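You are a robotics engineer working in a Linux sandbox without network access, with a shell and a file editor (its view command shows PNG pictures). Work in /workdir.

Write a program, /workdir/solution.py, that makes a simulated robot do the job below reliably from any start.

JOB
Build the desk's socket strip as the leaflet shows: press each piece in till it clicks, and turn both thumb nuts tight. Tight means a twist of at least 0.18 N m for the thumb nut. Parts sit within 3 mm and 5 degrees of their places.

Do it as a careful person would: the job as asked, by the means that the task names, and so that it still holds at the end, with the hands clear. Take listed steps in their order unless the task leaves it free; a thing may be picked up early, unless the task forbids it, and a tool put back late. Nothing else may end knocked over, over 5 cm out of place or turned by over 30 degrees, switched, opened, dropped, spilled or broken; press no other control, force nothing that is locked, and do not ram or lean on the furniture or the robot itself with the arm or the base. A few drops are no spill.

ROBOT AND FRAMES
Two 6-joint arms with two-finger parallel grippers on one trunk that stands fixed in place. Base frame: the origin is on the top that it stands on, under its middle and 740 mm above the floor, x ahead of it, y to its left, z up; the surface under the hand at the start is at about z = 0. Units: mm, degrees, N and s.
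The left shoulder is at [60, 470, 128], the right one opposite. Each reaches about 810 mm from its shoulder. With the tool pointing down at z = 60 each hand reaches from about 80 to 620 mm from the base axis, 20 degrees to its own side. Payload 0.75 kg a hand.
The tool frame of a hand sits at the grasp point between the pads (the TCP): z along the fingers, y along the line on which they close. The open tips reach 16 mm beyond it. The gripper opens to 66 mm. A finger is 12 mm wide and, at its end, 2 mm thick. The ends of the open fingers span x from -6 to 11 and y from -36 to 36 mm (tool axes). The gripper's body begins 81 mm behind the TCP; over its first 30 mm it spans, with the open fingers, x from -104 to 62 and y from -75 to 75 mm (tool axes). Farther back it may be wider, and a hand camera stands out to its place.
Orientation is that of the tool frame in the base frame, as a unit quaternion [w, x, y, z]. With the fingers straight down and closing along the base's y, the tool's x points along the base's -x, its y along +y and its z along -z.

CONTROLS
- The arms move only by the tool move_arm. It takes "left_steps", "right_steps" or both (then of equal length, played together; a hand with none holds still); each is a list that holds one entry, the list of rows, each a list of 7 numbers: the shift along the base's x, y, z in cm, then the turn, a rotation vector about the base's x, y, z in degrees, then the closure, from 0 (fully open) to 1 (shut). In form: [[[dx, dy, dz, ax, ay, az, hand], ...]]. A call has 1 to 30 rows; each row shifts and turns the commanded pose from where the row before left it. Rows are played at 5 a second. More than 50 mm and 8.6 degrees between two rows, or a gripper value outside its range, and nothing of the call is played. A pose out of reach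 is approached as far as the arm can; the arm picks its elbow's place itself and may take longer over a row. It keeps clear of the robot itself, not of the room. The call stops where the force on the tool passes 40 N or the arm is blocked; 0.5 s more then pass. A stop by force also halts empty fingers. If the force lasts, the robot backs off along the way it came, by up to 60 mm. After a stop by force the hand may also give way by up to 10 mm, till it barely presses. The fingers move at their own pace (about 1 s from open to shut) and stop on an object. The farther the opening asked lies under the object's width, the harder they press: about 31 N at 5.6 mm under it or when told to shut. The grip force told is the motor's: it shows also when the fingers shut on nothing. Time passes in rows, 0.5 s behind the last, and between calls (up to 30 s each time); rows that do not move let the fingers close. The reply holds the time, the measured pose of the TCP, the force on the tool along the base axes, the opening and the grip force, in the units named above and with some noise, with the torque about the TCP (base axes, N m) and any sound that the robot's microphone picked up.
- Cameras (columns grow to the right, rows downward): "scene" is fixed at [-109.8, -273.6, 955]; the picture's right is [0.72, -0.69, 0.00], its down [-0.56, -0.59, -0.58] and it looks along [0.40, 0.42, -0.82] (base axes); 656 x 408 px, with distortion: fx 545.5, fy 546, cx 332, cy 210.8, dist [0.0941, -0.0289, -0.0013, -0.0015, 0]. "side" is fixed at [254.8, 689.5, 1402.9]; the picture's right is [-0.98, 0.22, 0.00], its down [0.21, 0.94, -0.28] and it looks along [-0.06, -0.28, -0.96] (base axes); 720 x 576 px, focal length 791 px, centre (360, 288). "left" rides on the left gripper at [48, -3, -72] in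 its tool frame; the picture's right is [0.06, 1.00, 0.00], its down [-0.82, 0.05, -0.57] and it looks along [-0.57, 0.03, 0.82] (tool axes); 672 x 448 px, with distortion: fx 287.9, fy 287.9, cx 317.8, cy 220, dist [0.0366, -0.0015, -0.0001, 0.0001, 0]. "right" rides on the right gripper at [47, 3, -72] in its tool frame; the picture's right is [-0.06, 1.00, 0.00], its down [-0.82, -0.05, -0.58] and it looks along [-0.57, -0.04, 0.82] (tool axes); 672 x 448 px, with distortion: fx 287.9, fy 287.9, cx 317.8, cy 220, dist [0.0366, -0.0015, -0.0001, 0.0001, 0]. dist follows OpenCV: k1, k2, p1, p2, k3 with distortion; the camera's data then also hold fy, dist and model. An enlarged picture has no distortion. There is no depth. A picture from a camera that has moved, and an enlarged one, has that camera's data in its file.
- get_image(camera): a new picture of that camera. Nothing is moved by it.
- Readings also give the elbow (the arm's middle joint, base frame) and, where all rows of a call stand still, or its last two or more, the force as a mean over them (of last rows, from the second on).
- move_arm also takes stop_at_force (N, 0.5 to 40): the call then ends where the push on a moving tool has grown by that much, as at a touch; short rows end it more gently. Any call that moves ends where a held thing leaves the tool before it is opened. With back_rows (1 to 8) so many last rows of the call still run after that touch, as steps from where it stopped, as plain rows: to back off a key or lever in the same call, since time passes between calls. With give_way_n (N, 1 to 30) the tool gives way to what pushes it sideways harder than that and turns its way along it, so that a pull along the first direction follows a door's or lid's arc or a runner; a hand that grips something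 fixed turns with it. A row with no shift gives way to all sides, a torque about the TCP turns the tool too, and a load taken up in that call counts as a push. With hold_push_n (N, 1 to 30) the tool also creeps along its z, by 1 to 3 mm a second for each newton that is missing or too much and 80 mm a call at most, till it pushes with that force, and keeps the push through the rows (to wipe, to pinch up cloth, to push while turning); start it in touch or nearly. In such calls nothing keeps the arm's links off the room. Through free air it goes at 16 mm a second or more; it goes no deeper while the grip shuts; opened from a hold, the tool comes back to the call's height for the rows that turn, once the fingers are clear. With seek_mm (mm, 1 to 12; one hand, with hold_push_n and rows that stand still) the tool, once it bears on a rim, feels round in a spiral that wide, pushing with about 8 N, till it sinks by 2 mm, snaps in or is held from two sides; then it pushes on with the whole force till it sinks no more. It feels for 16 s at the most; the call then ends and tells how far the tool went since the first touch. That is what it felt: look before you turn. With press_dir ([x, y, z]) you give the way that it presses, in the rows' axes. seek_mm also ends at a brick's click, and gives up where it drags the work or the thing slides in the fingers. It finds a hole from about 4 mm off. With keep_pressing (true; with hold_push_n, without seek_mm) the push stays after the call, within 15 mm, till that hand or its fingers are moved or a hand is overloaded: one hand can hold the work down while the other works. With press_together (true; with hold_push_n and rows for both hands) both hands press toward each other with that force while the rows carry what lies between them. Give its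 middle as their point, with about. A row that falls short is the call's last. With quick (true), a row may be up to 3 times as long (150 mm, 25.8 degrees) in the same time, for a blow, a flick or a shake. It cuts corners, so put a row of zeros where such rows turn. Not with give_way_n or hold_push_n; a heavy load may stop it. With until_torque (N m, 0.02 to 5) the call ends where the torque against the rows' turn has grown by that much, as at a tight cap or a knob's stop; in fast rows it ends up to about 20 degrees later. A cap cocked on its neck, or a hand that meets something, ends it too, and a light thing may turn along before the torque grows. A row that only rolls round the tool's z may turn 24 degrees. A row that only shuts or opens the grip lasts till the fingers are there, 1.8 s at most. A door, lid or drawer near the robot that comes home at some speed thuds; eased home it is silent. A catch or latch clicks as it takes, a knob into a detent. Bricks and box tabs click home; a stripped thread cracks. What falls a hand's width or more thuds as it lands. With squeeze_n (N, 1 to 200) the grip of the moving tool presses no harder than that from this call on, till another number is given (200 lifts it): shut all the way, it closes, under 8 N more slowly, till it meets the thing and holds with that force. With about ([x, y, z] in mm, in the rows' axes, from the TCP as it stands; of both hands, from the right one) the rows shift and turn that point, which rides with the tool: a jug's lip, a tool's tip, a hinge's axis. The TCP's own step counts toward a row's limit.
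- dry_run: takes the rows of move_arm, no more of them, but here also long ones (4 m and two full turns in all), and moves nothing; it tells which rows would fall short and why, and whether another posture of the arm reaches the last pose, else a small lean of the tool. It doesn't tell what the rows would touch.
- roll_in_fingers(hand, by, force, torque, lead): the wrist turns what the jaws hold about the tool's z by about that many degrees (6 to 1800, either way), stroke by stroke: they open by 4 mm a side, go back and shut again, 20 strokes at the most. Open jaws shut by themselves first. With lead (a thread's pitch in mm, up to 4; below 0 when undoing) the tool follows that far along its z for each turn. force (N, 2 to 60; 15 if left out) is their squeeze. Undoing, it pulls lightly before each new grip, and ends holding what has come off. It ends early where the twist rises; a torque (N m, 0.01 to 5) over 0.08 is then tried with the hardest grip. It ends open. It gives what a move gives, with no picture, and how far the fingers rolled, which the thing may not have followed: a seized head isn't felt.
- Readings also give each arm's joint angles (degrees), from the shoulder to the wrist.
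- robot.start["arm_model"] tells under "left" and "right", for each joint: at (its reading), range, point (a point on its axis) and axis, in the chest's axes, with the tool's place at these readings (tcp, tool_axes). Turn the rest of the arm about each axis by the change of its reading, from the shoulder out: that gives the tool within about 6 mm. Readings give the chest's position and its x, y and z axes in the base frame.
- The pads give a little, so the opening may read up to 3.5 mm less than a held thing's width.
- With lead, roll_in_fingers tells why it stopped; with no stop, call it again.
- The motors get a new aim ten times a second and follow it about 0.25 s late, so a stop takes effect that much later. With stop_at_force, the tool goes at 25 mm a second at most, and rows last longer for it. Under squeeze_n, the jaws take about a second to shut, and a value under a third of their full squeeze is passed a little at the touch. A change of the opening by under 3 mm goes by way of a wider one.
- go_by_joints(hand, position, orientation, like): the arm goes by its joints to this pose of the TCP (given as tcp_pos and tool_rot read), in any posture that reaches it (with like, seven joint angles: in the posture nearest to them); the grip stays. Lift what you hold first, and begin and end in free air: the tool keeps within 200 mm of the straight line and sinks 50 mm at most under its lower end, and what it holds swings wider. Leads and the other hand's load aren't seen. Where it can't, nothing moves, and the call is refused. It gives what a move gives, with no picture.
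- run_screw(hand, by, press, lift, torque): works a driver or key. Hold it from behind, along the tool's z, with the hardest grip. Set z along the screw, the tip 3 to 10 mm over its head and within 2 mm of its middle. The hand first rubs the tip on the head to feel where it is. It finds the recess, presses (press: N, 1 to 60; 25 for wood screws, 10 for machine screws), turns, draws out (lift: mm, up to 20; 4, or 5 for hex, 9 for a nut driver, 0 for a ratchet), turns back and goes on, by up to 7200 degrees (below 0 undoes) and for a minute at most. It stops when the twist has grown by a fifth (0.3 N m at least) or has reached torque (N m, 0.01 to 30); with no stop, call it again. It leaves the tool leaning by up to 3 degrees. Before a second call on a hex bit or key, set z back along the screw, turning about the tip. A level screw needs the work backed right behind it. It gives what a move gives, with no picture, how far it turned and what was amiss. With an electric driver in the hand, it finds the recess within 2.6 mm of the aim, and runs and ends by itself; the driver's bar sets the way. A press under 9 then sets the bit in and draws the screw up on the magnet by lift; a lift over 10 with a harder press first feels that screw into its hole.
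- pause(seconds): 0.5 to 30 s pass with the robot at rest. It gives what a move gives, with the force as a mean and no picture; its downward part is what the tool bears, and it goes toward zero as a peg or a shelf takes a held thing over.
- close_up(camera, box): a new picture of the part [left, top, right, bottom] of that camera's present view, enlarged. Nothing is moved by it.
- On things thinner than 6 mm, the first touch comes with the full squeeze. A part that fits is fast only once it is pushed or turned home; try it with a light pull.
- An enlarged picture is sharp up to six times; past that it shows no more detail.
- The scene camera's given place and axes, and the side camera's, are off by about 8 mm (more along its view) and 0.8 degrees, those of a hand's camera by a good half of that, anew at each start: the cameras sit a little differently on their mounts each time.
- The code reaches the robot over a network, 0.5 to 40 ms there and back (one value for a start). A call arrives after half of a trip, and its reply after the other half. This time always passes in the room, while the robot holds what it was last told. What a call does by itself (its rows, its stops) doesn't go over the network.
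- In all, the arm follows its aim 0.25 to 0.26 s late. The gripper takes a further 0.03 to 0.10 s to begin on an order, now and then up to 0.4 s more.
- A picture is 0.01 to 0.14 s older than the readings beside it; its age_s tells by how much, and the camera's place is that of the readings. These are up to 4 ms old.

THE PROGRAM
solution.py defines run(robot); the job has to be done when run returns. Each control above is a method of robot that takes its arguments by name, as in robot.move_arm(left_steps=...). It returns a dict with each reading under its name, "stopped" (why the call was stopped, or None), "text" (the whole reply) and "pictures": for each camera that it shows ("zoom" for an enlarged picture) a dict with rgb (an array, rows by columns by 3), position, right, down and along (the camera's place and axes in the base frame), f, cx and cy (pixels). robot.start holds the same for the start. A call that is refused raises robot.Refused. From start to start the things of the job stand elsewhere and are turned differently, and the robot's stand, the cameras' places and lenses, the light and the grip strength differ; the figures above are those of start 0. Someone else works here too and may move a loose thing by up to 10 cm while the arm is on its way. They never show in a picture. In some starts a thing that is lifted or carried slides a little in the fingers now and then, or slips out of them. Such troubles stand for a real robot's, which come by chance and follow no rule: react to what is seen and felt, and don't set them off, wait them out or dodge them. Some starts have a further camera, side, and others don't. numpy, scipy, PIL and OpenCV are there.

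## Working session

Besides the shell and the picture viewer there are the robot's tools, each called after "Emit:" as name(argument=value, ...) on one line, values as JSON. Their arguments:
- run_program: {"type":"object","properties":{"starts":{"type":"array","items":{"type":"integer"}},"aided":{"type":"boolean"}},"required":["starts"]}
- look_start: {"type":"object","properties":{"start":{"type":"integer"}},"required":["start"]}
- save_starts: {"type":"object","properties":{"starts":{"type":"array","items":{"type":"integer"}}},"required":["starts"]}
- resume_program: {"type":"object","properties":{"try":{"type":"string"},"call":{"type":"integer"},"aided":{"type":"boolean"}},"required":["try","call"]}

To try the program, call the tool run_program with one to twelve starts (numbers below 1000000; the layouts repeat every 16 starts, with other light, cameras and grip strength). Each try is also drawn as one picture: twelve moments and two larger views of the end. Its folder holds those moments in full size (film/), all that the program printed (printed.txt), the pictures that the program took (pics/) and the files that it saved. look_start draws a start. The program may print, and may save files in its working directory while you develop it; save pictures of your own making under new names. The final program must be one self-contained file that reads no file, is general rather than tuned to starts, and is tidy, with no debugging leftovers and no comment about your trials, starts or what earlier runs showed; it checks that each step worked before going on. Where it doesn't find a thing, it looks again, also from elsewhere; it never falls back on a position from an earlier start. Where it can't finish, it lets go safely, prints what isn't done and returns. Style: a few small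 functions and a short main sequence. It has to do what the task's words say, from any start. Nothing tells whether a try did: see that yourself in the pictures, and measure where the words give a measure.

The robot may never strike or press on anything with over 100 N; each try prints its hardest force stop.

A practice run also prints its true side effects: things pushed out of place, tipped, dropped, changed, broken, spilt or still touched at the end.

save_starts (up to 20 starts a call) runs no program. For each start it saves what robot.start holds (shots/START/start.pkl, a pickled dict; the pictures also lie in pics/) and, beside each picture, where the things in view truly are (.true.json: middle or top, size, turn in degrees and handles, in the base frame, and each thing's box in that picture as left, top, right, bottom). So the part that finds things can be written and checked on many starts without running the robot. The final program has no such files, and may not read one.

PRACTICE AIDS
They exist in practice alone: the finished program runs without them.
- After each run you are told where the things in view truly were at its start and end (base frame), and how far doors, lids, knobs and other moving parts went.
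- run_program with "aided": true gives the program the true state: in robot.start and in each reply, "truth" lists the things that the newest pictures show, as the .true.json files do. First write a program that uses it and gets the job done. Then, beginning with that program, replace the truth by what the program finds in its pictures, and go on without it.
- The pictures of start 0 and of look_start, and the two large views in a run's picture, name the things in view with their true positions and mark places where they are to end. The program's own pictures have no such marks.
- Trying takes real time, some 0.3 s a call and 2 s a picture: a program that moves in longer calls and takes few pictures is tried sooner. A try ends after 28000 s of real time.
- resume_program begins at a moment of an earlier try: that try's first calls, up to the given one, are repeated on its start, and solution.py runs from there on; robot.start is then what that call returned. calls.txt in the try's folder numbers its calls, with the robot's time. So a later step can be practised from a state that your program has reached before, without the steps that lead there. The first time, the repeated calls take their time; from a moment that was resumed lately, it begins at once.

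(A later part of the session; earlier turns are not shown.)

View /workdir/v/leaf.png

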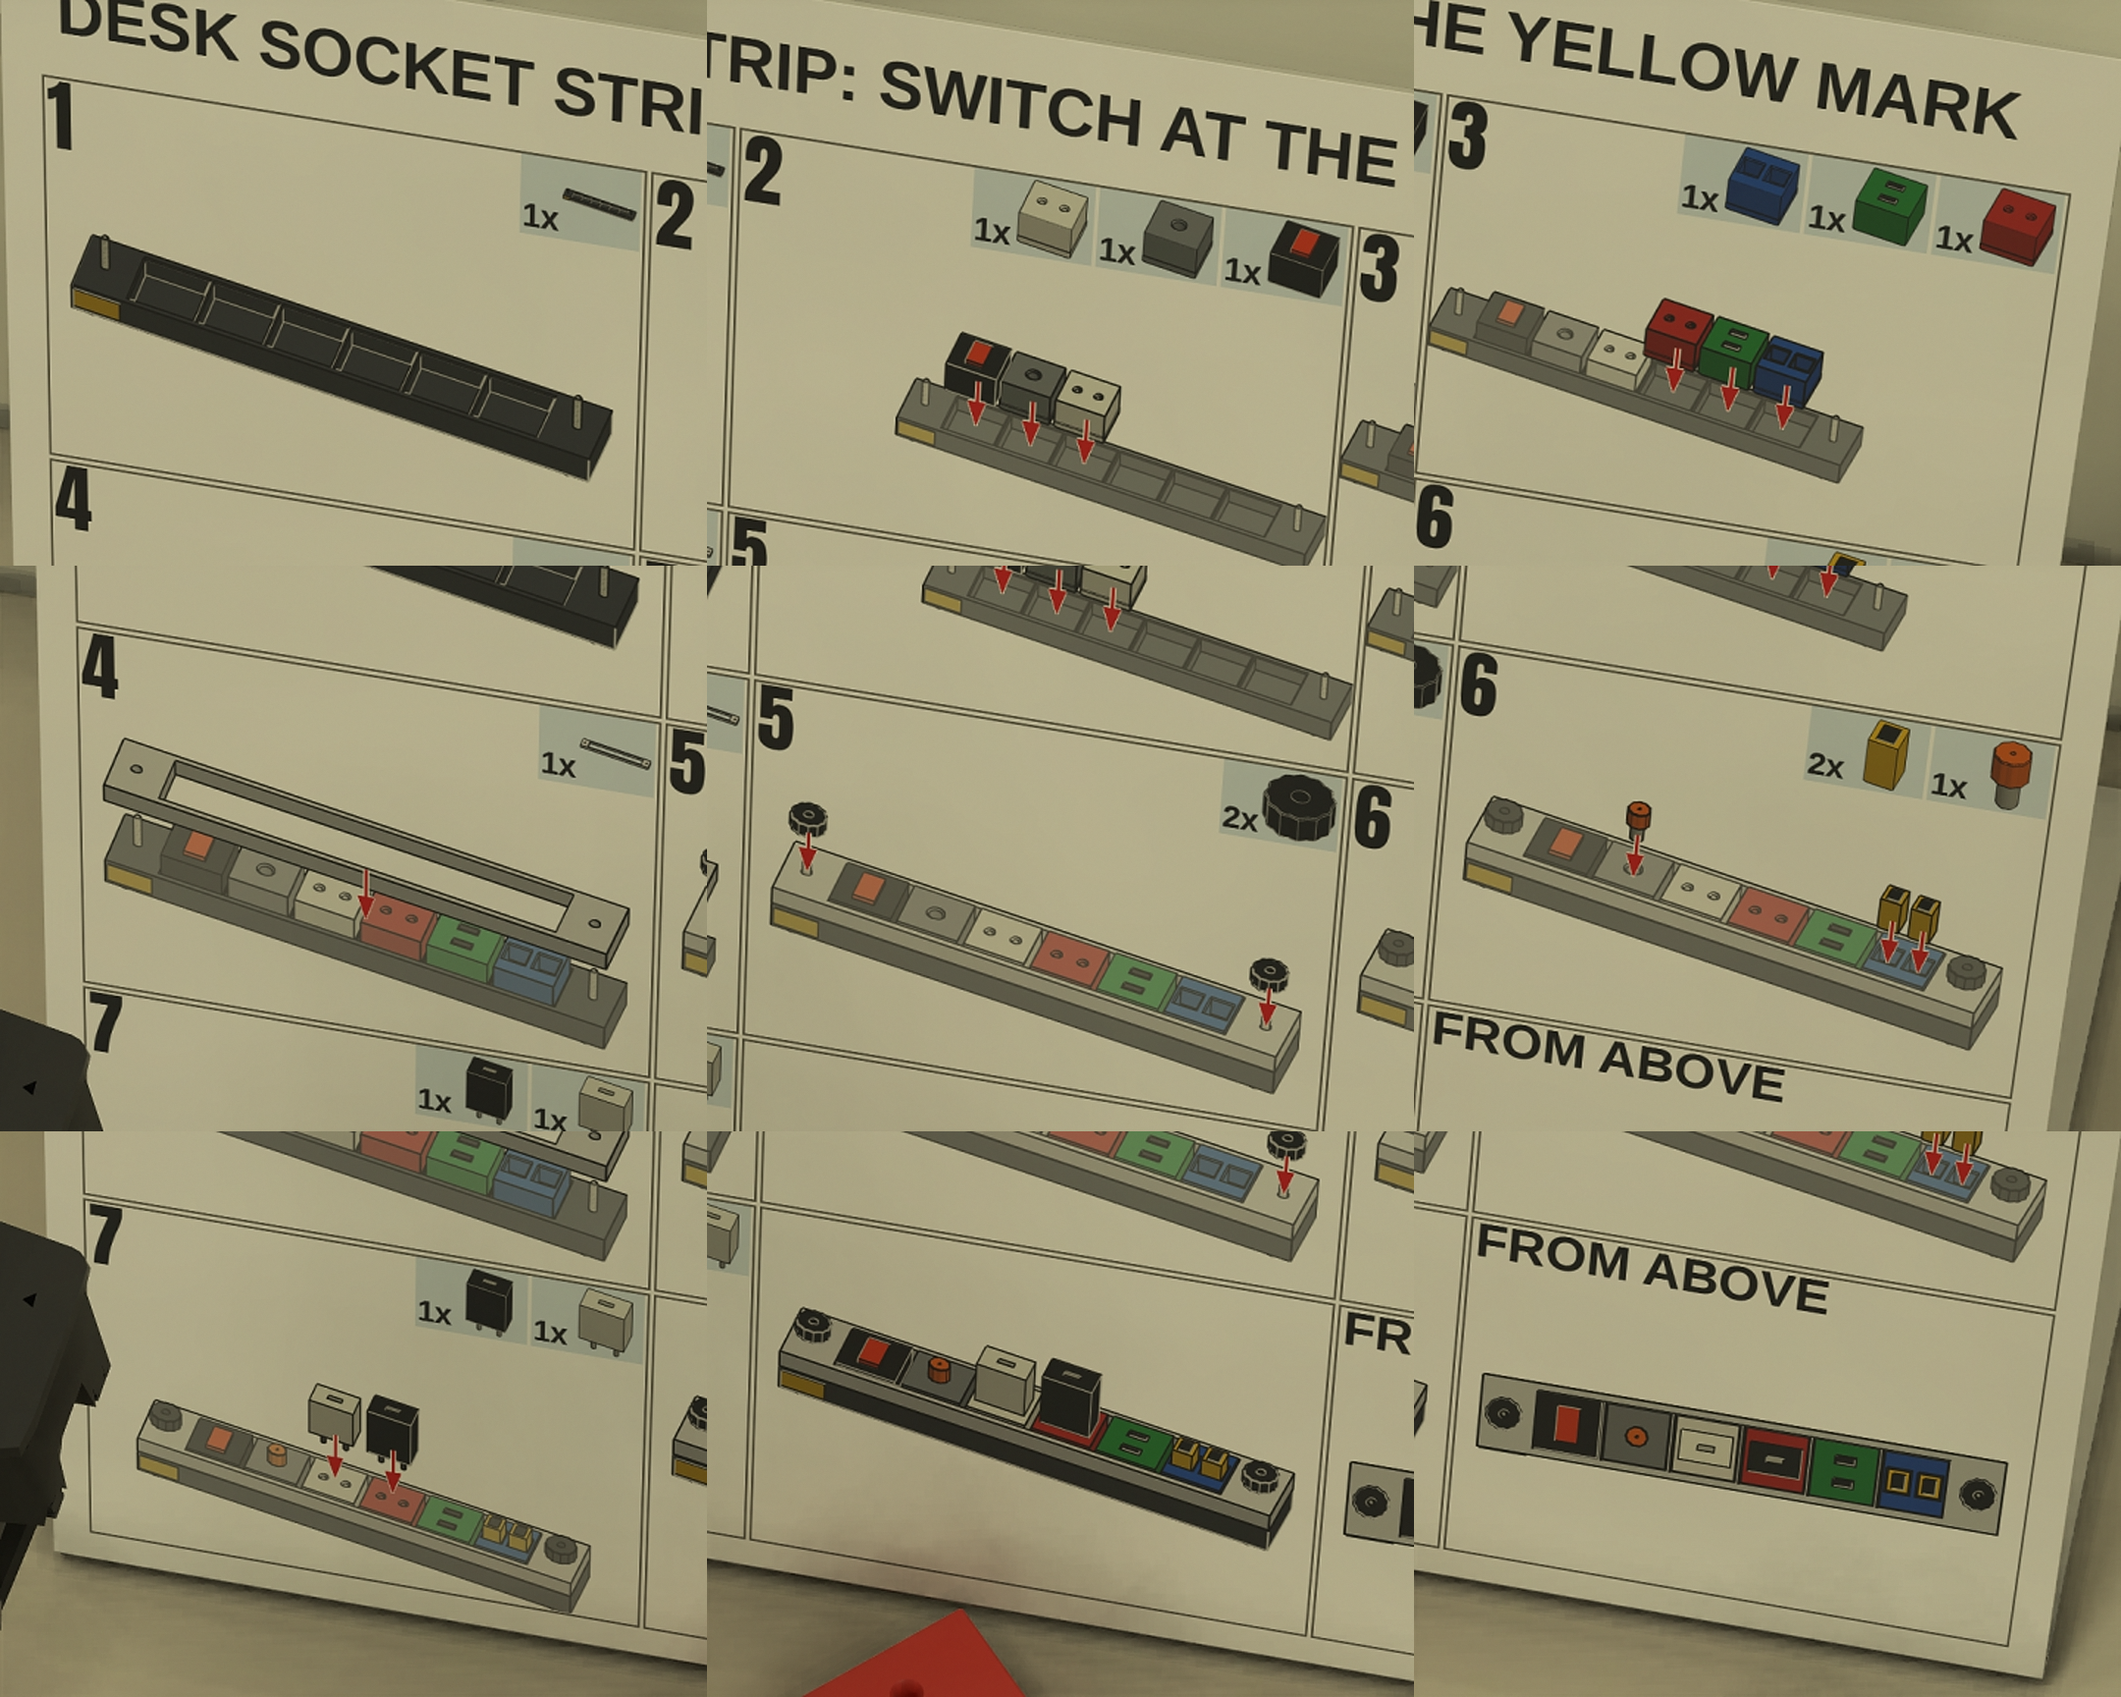

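View /workdir/runs/002_start4/film.png

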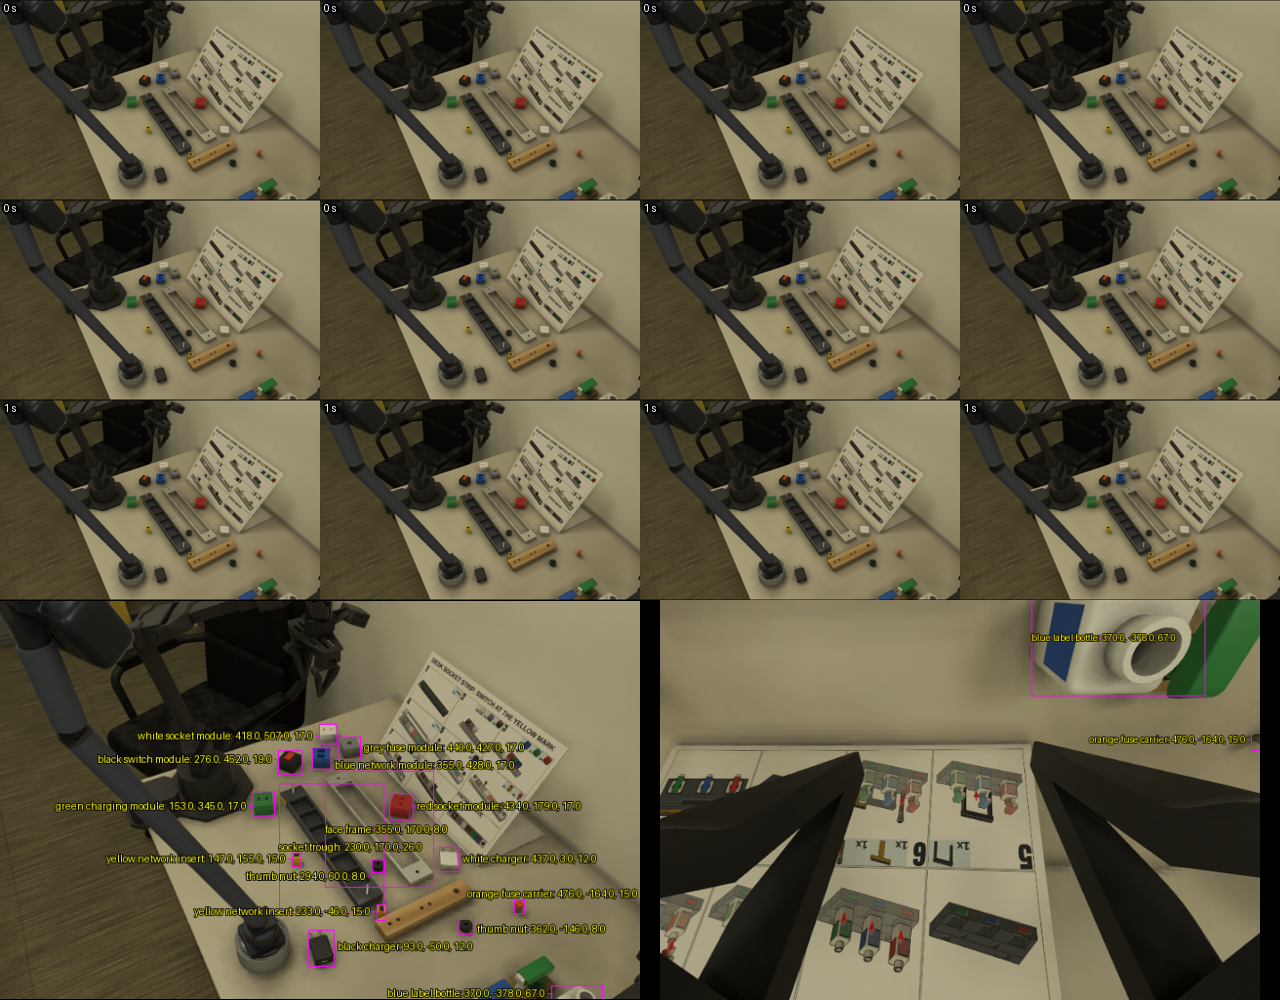

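```bash
cd /workdir; cat > solution.py <<'EOF'
import numpy as np, cv2, time, os, pickle, sys
from scipy.spatial.transform import Rotation as Rot
def q2R(q): return Rot.from_quat([q[1],q[2],q[3],q[0]]).as_matrix()
DOWN=np.diag([-1.,1,-1])
def Rz(a): return Rot.from_euler('z',a,degrees=True).as_matrix()
def Ry(a): return Rot.from_euler('y',a,degrees=True).as_matrix()
def run(robot):
    print(os.getcwd(), os.path.exists('/workdir/shots'), sys.version, os.cpu_count())
    r=robot.start
    cmd=[np.array(r['left_tcp_pos']), q2R(r['left_tool_rot'])]
    log=[]
    def go(p,R,g=0):
        p=np.array(p,float)
        d=p-cmd[0]; w=Rot.from_matrix(R@cmd[1].T).as_rotvec(degrees=True)
        n=int(max(1,np.ceil(np.linalg.norm(d)/30),np.ceil(np.linalg.norm(w)/8)))
        t=time.time()
        r=robot.move_arm(left_steps=[[list(d/10/n)+list(w/n)+[g]]*n])
        cmd[0]=p; cmd[1]=R
        print('move',n,round(time.time()-t,2),list(r.get('pictures',{})),p,r['left_tcp_pos'],Rot.from_matrix(q2R(r['left_tool_rot'])@R.T).as_rotvec(degrees=True).round(2),r['left_contact_force'],r['left_joint angles'],r['t'])
        return r
    def pic():
        t=time.time()
        r=robot.get_image(camera='left'); print('pic',time.time()-t)
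        log.append(r)
        return r
    r=go([280,200,250],DOWN); print(r['text']); r=pic(); print(r['text'])
    for p,R in [([260,170,200],DOWN),([260,170,120],DOWN),([250,300,100],DOWN),([250,40,100],DOWN),([240,170,120],DOWN@Ry(0)),([230,170,150],Rz(-90)@DOWN),([230,280,100],Rz(-90)@DOWN),([230,170,150],Rz(-180)@DOWN),([230,170,150],Rz(-90)@DOWN),([230,170,150],DOWN),([300,170,150],Ry(30)@DOWN),([330,450,100],DOWN),([420,450,100],DOWN)]:
        go(p,R); pic()
    pickle.dump(log,open('log.pkl','wb'))
    t=time.time(); r=robot.close_up(camera='left',box=[224,100,448,250]); print(time.time()-t, r['text'])
    print(robot.dry_run(left_steps=[[[30,-60,0,0,0,0,0]]]))
    t=time.time(); r=robot.move_arm(left_steps=[[[0,0,0,0,0,0,1]]]); print(time.time()-t, r['text']); pic()
    t=time.time(); r=robot.pause(seconds=10); print(time.time()-t, r['text'])
EOF
```

```text
(no output)
```

Emit:
run_program(starts=[4])

```text
start 4: the program ran to its end; ended at 40 s after 33 calls; force stops 0; side effects: none; picture: runs/003_start4/film.png
truly, at the start (base frame, mm): socket trough middle [230.0, 170.0, 26.0], turned -90.0 degrees; face frame middle [355.0, 170.0, 8.0], turned -90.0 degrees; black switch module middle [276.0, 452.0, 19.0], turned -57.0 degrees; grey fuse module middle [440.0, 427.0, 17.0], turned 73.0 degrees; white socket module middle [418.0, 507.0, 17.0], turned 155.0 degrees; red socket module middle [434.0, 179.0, 17.0], turned 45.0 degrees; green charging module middle [153.0, 345.0, 17.0], turned -112.0 degrees; blue network module middle [355.0, 428.0, 17.0], turned -121.0 degrees; thumb nut middle [294.0, 60.0, 8.0], turned 11.0 degrees; yellow network insert middle [233.0, -46.0, 15.0], turned -35.0 degrees; thumb nut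 middle [362.0, -146.0, 8.0], turned 41.0 degrees; yellow network insert middle [147.0, 155.0, 15.0], turned -121.0 degrees; white charger middle [437.0, 3.0, 12.0], turned -34.0 degrees; black charger middle [93.0, -50.0, 12.0], turned -12.0 degrees; orange fuse carrier middle [476.0, -164.0, 15.0], turned 43.0 degrees; blue label bottle middle [370.0, -378.0, 67.0], turned -90.0 degrees
truly, at the end (base frame, mm): socket trough middle [230.0, 170.0, 26.0], turned -90.0 degrees; face frame middle [355.0, 170.0, 8.0], turned -90.0 degrees; black switch module middle [276.0, 452.0, 19.0], turned -57.0 degrees; grey fuse module middle [440.0, 427.0, 17.0], turned 73.0 degrees; white socket module middle [418.0, 507.0, 17.0], turned 155.0 degrees; red socket module middle [434.0, 179.0, 17.0], turned 45.0 degrees; green charging module middle [153.0, 345.0, 17.0], turned -112.0 degrees; blue network module middle [355.0, 428.0, 17.0], turned -121.0 degrees; thumb nut middle [294.0, 60.0, 8.0], turned 11.0 degrees; yellow network insert middle [233.0, -46.0, 15.0], turned -35.0 degrees; thumb nut middle [362.0, -146.0, 8.0], turned 41.0 degrees; yellow network insert middle [147.0, 155.0, 15.0], turned -121.0 degrees; white charger middle [437.0, 3.0, 12.0], turned -34.0 degrees; black charger middle [93.0, -50.0, 12.0], turned -12.0 degrees; orange fuse carrier middle [476.0, -164.0, 15.0], turned 43.0 degrees; blue label bottle middle [370.0, -378.0, 67.0], turned -90.0 degrees
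-0.82  0.22] [-2.4, 2.0, -0.2] [41.6, 19.4, 0.0, 83.4, 19.2, 99.3, 41.1] 24.0
pic 1.5186083316802979
move 10 2.2 [] [330. 450. 100.] [327.6, 447.9, 95.6] [-0.57  1.26  0.23] [4.6, -0.4, 0.2] [4.2, -10.0, 0.0, 127.5, 0.8, 63.7, 4.0] 26.6
pic 1.780766248703003
move 3 0.84 [] [420. 450. 100.] [415.4, 447.6, 100.7] [-0.8   0.    0.34] [-3.5, 0.3, -0.9] [3.2, 4.3, 0.0, 109.7, 0.8, 65.9, 3.1] 27.7
pic 1.4536325931549072
1.3853237628936768 3.00 times; it has an f, cx and cy of its own
{'stopped': None, 'text': 'left hand would fall short: row 1 (row 1: the arm is stretched; short by 357.0 mm and 0.0 degrees; no clear posture reaches the last pose from here)', 'left hand would fall short': 'row 1 (row 1: the arm is stretched; short by 357.0 mm and 0.0 degrees; no clear posture reaches the last pose from here)', 'pictures': {}}
1.0389249324798584 t: 29.3
left_tcp_pos: [417.0, 448.7, 100.8]
left_tool_rot: [0.001, 0.001, 1.0, -0.004]
left_contact_force: [-2.3, 1.0, 0.1]
left_mean force: [-2.7, 0.27, -0.49]
left_wrist_torque: [-0.01, 0.02, 0.0]
left_finger_gap: 0.0
left_finger_force: 25.4
left_joint angles: [3.2, 4.5, 0.0, 109.4, 0.5, 66.0, 2.9]
left_elbow: [144.6, 466.0, 422.2]
right_tcp_pos: [395.8, -470.1, 204.5]
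right_tool_rot: [-0.004, 0.0, 1.0, -0.002]
right_contact_force: [1.0, 0.1, 0.3]
right_mean force: [0.04, -0.07, 0.09]
right_wrist_torque: [-0.01, 0.02, -0.02]
right_finger_gap: 66.2
right_finger_force: 0.1
right_joint angles: [0.1, -4.0, 0.0, 99.2, -0.2, 85.2, 0.1]
right_elbow: [98.4, -472.1, 433.3]
left joints allow a turn about the tool's z of: [170.0, -170.0]
chest position: [-0.1, 0.0, 127.9]
chest axes: [[1.0, 0.0, 0.0], [0.0, 1.0, 0.0], [0.0, 0.0, 1.0]]
pic 1.4806573390960693
6.124607801437378 t: 39.9
left_tcp_pos: [418.3, 448.4, 101.3]
left_tool_rot: [0.002, 0.001, 1.0, -0.003]
left_contact_force: [-0.8, 0.5, 0.8]
left_mean force: [-1.75, 0.17, -0.1]
left_wrist_torque: [0.0, -0.02, 0.01]
left_finger_gap: 0.0
left_finger_force: 25.8
left_joint angles: [3.2, 4.7, 0.0, 109.2, 0.5, 66.0, 2.9]
left_elbow: [142.7, 464.4, 424.0]
right_tcp_pos: [395.9, -470.2, 204.5]
right_tool_rot: [-0.004, 0.0, 1.0, -0.002]
right_contact_force: [0.2, 0.0, 0.2]
right_mean force: [0.01, 0.06, 0.02]
right_wrist_torque: [-0.02, 0.02, 0.0]
right_finger_gap: 66.2
right_finger_force: 0.0
right_joint angles: [0.1, -4.0, 0.0, 99.2, -0.2, 85.2, 0.1]
right_elbow: [98.4, -472.1, 433.3]
chest position: [-0.1, 0.0, 127.9]
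chest axes: [[1.0, 0.0, 0.0], [0.0, 1.0, 0.0], [0.0, 0.0, 1.0]]
```

```bash
cd /workdir; cat runs/003*/printed.txt | grep -v '^right_' | cut -c1-400; cat runs/003*/calls.txt | head; ls runs/003*/pics | head -50
```

```text
/workdir/runs/003_start4 True 3.13.15 (main, Aug  5 2026, 12:25:43) [GCC 15.3.0] 2
move 5 1.16 [] [280. 200. 250.] [279.1, 202.2, 253.5] [ 0.11 -0.23 -0.11] [-0.3, 1.2, 0.4] [50.8, -2.4, 0.0, 88.0, -0.2, 94.4, 50.7] 1.6
t: 1.6
left_tcp_pos: [279.1, 202.2, 253.5]
left_tool_rot: [0.002, 0.001, 1.0, 0.001]
left_contact_force: [-0.3, 1.2, 0.4]
left_wrist_torque: [0.06, 0.07, -0.03]
left_finger_gap: 65.7
left_finger_force: 0.1
left_joint angles: [50.8, -2.4, 0.0, 88.0, -0.2, 94.4, 50.7]
left_elbow: [87.6, 436.4, 428.6]
left joints allow a turn about the tool's z of: [220.0, -120.0]
chest position: [-0.1, 0.0, 127.9]
chest axes: [[1.0, 0.0, 0.0], [0.0, 1.0, 0.0], [0.0, 0.0, 1.0]]
pic 1.5934886932373047
taken
move 3 1.18 [] [260. 170. 200.] [260.9, 171.6, 204.5] [-0.46 -0.57  0.  ] [0.5, 0.1, 1.3] [56.2, -0.3, 0.0, 94.9, -0.2, 84.7, 56.1] 2.7
pic 1.547065019607544
move 3 0.98 [] [260. 170. 120.] [260.3, 171.4, 125.2] [-0.34 -0.46  0.  ] [0.5, -0.3, 1.4] [56.3, 2.9, 0.0, 106.5, -0.2, 70.1, 56.2] 3.9
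pic 1.5064349174499512
move 5 1.54 [] [250. 300. 100.] [248.9, 298.9, 97.0] [ 0.69  0.46 -0.11] [2.8, -2.4, -0.6] [42.3, -12.9, 0.0, 130.1, -0.2, 63.7, 42.2] 5.4
pic 1.872807264328003
move 9 1.9 [] [250.  40. 100.] [247.8, 44.9, 98.6] [ 0.11 -0.23  0.  ] [-1.8, 2.6, -1.2] [66.2, 23.9, 0.0, 81.6, -0.2, 74.6, 66.2] 7.7
pic 1.5339388847351074
move 5 1.26 [] [240. 170. 120.] [237.5, 169.5, 112.0] [1.15 0.46 0.  ] [1.2, -3.1, 0.5] [59.6, 3.1, 0.0, 109.0, -0.3, 69.2, 59.6] 9.3
pic 1.4798855781555176
move 12 2.74 [] [230. 170. 150.] [229.7, 173.5, 137.9] [1.62 1.46 0.49] [-0.5, -0.7, -1.9] [59.9, 0.6, 0.0, 106.8, 0.5, 74.7, -29.9] 12.2
pic 1.9598548412322998
move 5 1.37 [] [230. 280. 100.] [228.7, 280.8, 97.5] [ 0.65  1.46 -0.  ] [2.5, -2.3, 0.2] [47.8, -12.8, 0.0, 129.9, 0.7, 64.4, -42.6] 13.8
pic 1.5576729774475098
move 12 1.96 [] [230. 170. 150.] [228.6, 173.4, 149.8] [1.15 0.8  0.34] [-1.2, 2.9, -1.0] [60.3, -0.6, 0.0, 105.9, 0.1, 76.0, -119.3] 16.8
pic 2.331515073776245
move 12 2.8 [] [230. 170. 150.] [229.3, 170.6, 149.3] [-0.08  1.05 -0.32] [-0.6, -0.6, 0.2] [60.0, -0.6, 0.0, 106.0, 1.0, 75.1, -30.7] 19.7
pic 1.9279308319091797
move 12 2.69 [] [230. 170. 150.] [229.9, 170.9, 147.6] [ 0.34 -0.11 -0.11] [-0.3, 0.2, -0.4] [60.5, -0.6, 0.0, 106.4, -0.2, 74.6, 60.4] 22.7
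pic 1.5143725872039795
move 4 1.4 [] [300. 170. 150.] [297.8, 172.7, 150.2] [ 0.06 -0.82  0.22] [-2.4, 2.0, -0.2] [41.6, 19.4, 0.0, 83.4, 19.2, 99.3, 41.1] 24.0
pic 1.5186083316802979
move 10 2.2 [] [330. 450. 100.] [327.6, 447.9, 95.6] [-0.57  1.26  0.23] [4.6, -0.4, 0.2] [4.2, -10.0, 0.0, 127.5, 0.8, 63.7, 4.0] 26.6
pic 1.780766248703003
move 3 0.84 [] [420. 450. 100.] [415.4, 447.6, 100.7] [-0.8   0.    0.34] [-3.5, 0.3, -0.9] [3.2, 4.3, 0.0, 109.7, 0.8, 65.9, 3.1] 27.7
pic 1.4536325931549072
1.3853237628936768 3.00 times; it has an f, cx and cy of its own
{'stopped': None, 'text': 'left hand would fall short: row 1 (row 1: the arm is stretched; short by 357.0 mm and 0.0 degrees; no clear posture reaches the last pose from here)', 'left hand would fall short': 'row 1 (row 1: the arm is stretched; short by 357.0 mm and 0.0 degrees; no clear posture reaches the last pose from here)', 'pictures': {}}
1.0389249324798584 t: 29.3
left_tcp_pos: [417.0, 448.7, 100.8]
left_tool_rot: [0.001, 0.001, 1.0, -0.004]
left_contact_force: [-2.3, 1.0, 0.1]
left_mean force: [-2.7, 0.27, -0.49]
left_wrist_torque: [-0.01, 0.02, 0.0]
left_finger_gap: 0.0
left_finger_force: 25.4
left_joint angles: [3.2, 4.5, 0.0, 109.4, 0.5, 66.0, 2.9]
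left_elbow: [144.6, 466.0, 422.2]
left joints allow a turn about the tool's z of: [170.0, -170.0]
chest position: [-0.1, 0.0, 127.9]
chest axes: [[1.0, 0.0, 0.0], [0.0, 1.0, 0.0], [0.0, 0.0, 1.0]]
pic 1.4806573390960693
6.124607801437378 t: 39.9
left_tcp_pos: [418.3, 448.4, 101.3]
left_tool_rot: [0.002, 0.001, 1.0, -0.003]
left_contact_force: [-0.8, 0.5, 0.8]
left_mean force: [-1.75, 0.17, -0.1]
left_wrist_torque: [0.0, -0.02, 0.01]
left_finger_gap: 0.0
left_finger_force: 25.8
left_joint angles: [3.2, 4.7, 0.0, 109.2, 0.5, 66.0, 2.9]
left_elbow: [142.7, 464.4, 424.0]
chest position: [-0.1, 0.0, 127.9]
chest axes: [[1.0, 0.0, 0.0], [0.0, 1.0, 0.0], [0.0, 0.0, 1.0]]
1 1.6 s move_arm
2 1.6 s get_image
3 2.7 s move_arm
4 2.7 s get_image
5 3.9 s move_arm
6 3.9 s get_image
7 5.4 s move_arm
8 5.4 s get_image
9 7.7 s move_arm
10 7.7 s get_image
000_left.json
000_left.png
000_right.json
000_right.png
000_scene.json
000_scene.png
000_side.json
000_side.png
002_left.json
002_left.png
004_left.json
004_left.png
006_left.json
006_left.png
009_left.json
009_left.png
011_left.json
011_left.png
013_left.json
013_left.png
016_left.json
016_left.png
018_left.json
018_left.png
020_left.json
020_left.png
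023_left.json
023_left.png
025_left.json
025_left.png
027_left.json
027_left.png
030_left.json
030_left.png
032_left.json
032_left.png
033_zoom.json
033_zoom.png
036_left.json
036_left.png
```

```bash
cd /workdir; mkdir -p dev; cat > dev/mont.py <<'EOF'
import sys,cv2,numpy as np,os
def mont(fs,out,cols=3,w=672,gain=1.0):
    ims=[]
    for f in fs:
        im=cv2.imread(f) if isinstance(f,str) else f
        im=cv2.resize(im,(w,int(w*im.shape[0]/im.shape[1])),interpolation=cv2.INTER_AREA if w<im.shape[1] else cv2.INTER_CUBIC)
        if gain!=1: im=(255*(im/255.)**(1/gain)).astype(np.uint8)
        if isinstance(f,str): cv2.putText(im,os.path.basename(f)[:-4],(5,20),0,0.6,(0,255,255),2)
        ims.append(im)
    h=max(i.shape[0] for i in ims)
    ims=[np.pad(i,((0,h-i.shape[0]),(0,0),(0,0))) for i in ims]
    while len(ims)%cols: ims.append(np.zeros_like(ims[0]))
    cv2.imwrite(out,np.vstack([np.hstack(ims[i:i+cols]) for i in range(0,len(ims),cols)]))
if __name__=='__main__':
    mont(sys.argv[5:],sys.argv[1],int(sys.argv[2]),int(sys.argv[3]),float(sys.argv[4]))
EOF
cd runs/003_start4/pics; python3 /workdir/dev/mont.py /workdir/v/a.png 3 672 1.3 004_left.png 006_left.png 009_left.png 011_left.png 016_left.png 018_left.png 027_left.png 030_left.png 036_left.png
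```

```text
(no output)
```

View /workdir/v/a.png

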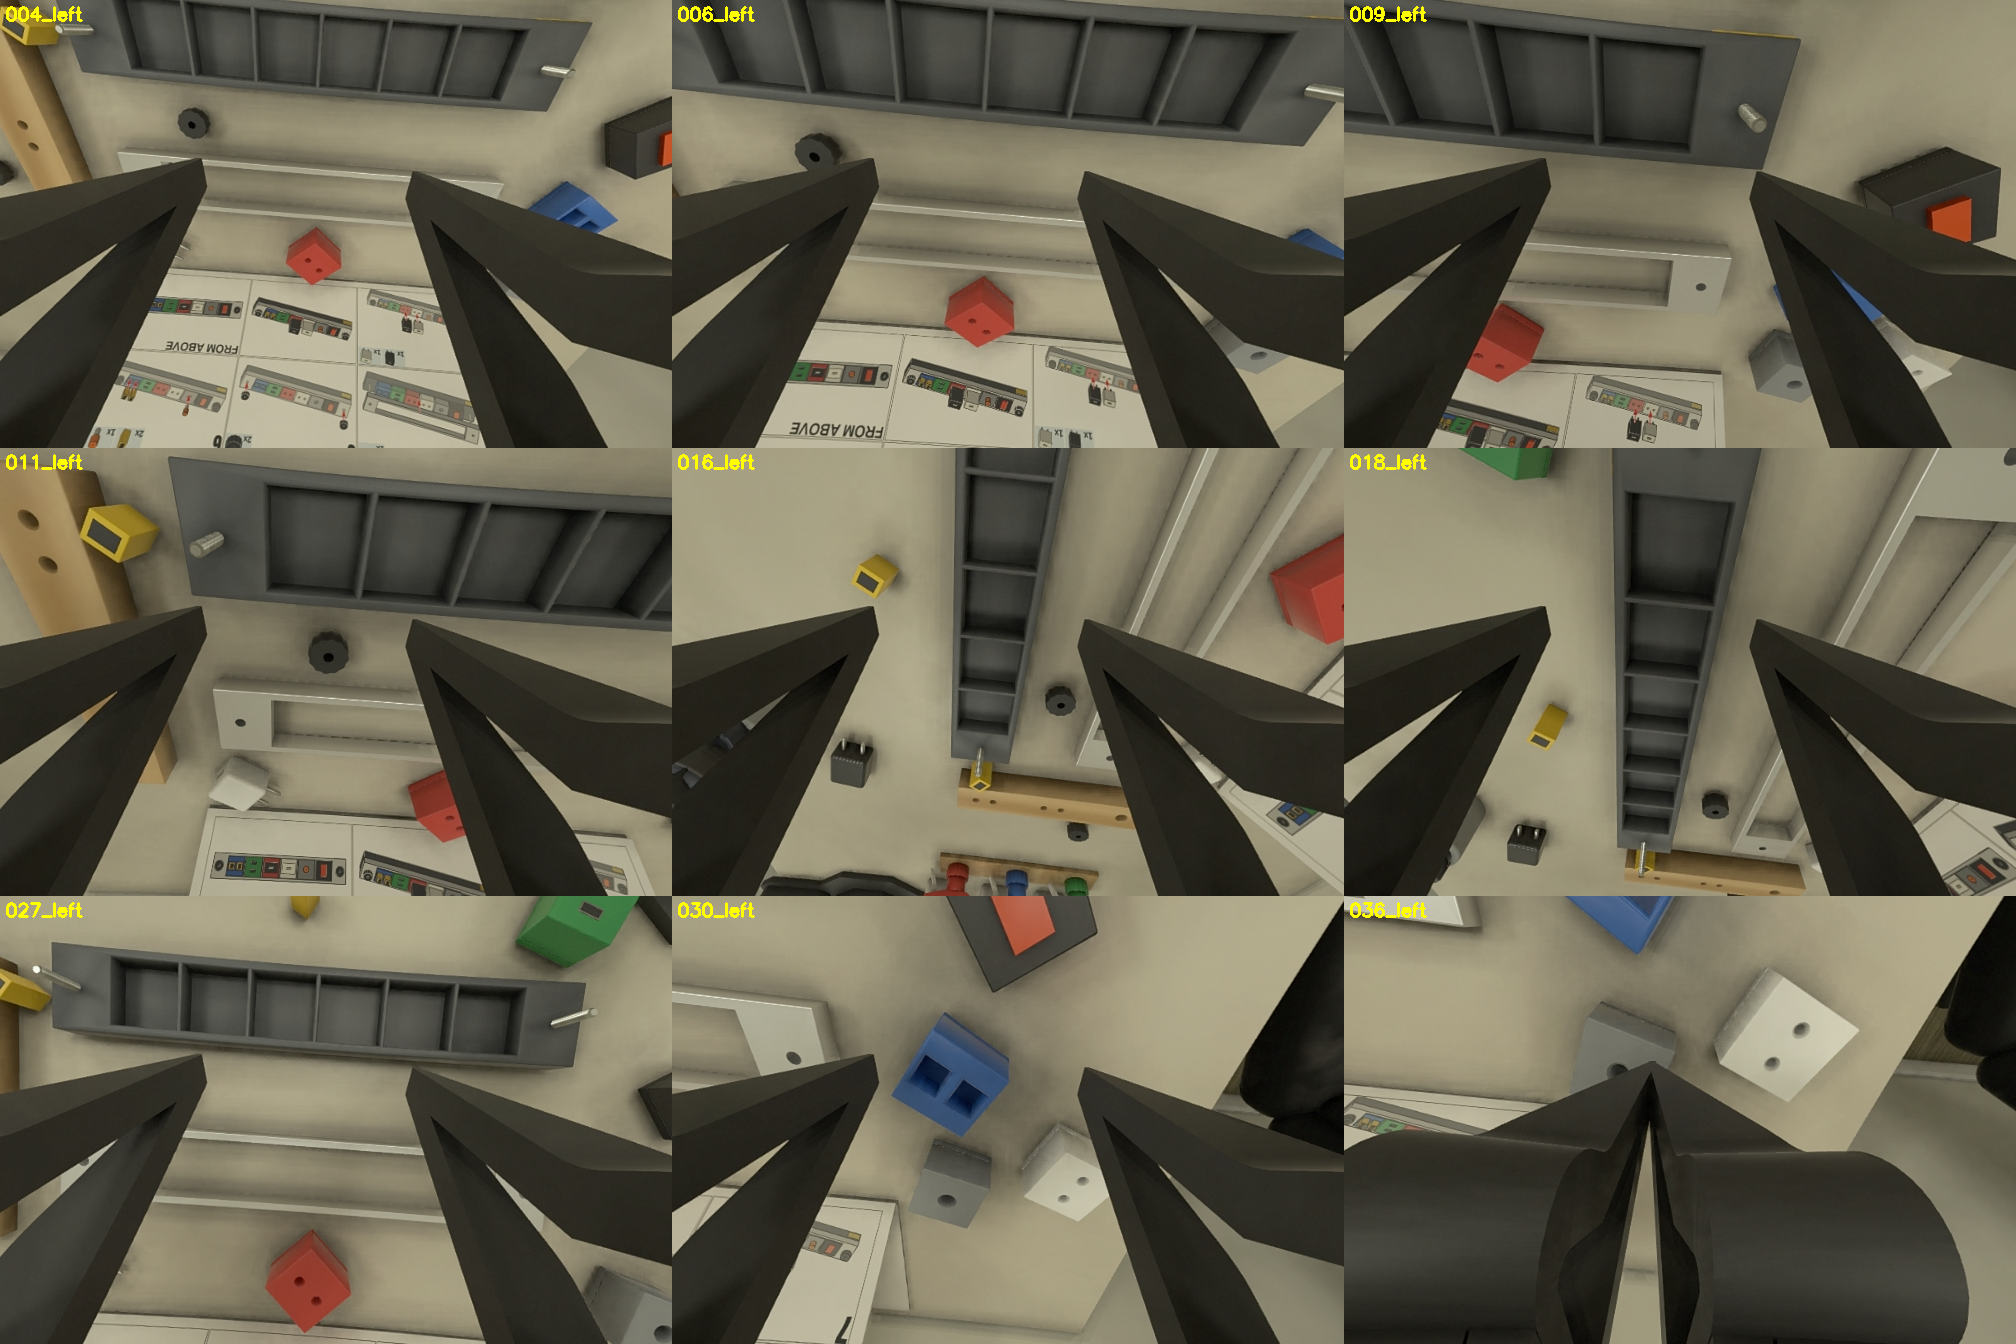

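```bash
cd /workdir; cat > solution.py <<'EOF'
import numpy as np, cv2, time, os, pickle, sys
from scipy.spatial.transform import Rotation as Rot
def q2R(q): return Rot.from_quat([q[1],q[2],q[3],q[0]]).as_matrix()
DOWN=np.diag([-1.,1,-1])
def Rz(a): return Rot.from_euler('z',a,degrees=True).as_matrix()
def Ry(a): return Rot.from_euler('y',a,degrees=True).as_matrix()
def run(robot):
    t0=time.time()
    r=robot.start
    T={t['name']+str(i):t for i,t in enumerate(r['truth'])} if isinstance(r['truth'],list) else r['truth']
    print(type(r['truth']), str(r['truth'])[:600])
    cmd={h:[np.array(r[h+'_tcp_pos']), q2R(r[h+'_tool_rot'])] for h in ('left','right')}
    log=[]
    def go(h,p,R,g=0):
        p=np.array(p,float)
        d=p-cmd[h][0]; w=Rot.from_matrix(R@cmd[h][1].T).as_rotvec(degrees=True)
        n=int(max(1,np.ceil(np.linalg.norm(d)/40),np.ceil(np.linalg.norm(w)/8.4)))
        r=robot.move_arm(**{h+'_steps':[[list(d/10/n)+list(w/n)+[g]]*n+[[0]*6+[g]]*2]})
        cmd[h]=[p,R]
        return r
    def pic(h,box,name):
        r=robot.close_up(camera=h,box=box)
        cv2.imwrite(name+'.png',r['pictures']['zoom']['rgb'][:,:,::-1])
        log.append((name,r))
    s=r['pictures']['side']
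    def px(P):
        d=np.array(P)-s['position']; return s['cx']+s['f']*(d@s['right'])/(d@s['along']), s['cy']+s['f']*(d@s['down'])/(d@s['along'])
    things=[t for t in r['truth'] if 'spray' not in t['name'] and 'bottle' not in t['name']]
    seen=set()
    for t in things:
        n=t['name'].replace(' ','_'); c=np.array(t['centre'],float)
        if n in seen or 'trough' in n or 'frame' in n: continue
        h='left' if c[1]>0 else 'right'
        if np.hypot(c[0]-60,abs(c[1])-470)>560 or np.hypot(c[0]-60,abs(c[1])-470)<200: continue
        seen.add(n)
        a=np.degrees(np.arctan2(c[1]-(470 if h=='left' else -470),c[0]-60))
        R=Rz(a)@Ry(-20)@DOWN
        p=c+R@np.array([30,0,-45.])
        go(h,[*cmd[h][0][:2],180],cmd[h][1]); go(h,[p[0],p[1],180],R); go(h,p+[0,0,8],R)
        pic(h,[200,90,440,280],n)
    pickle.dump(log,open('log.pkl','wb'))
    print(t0,time.time())
EOF
```

```text
(no output)
```

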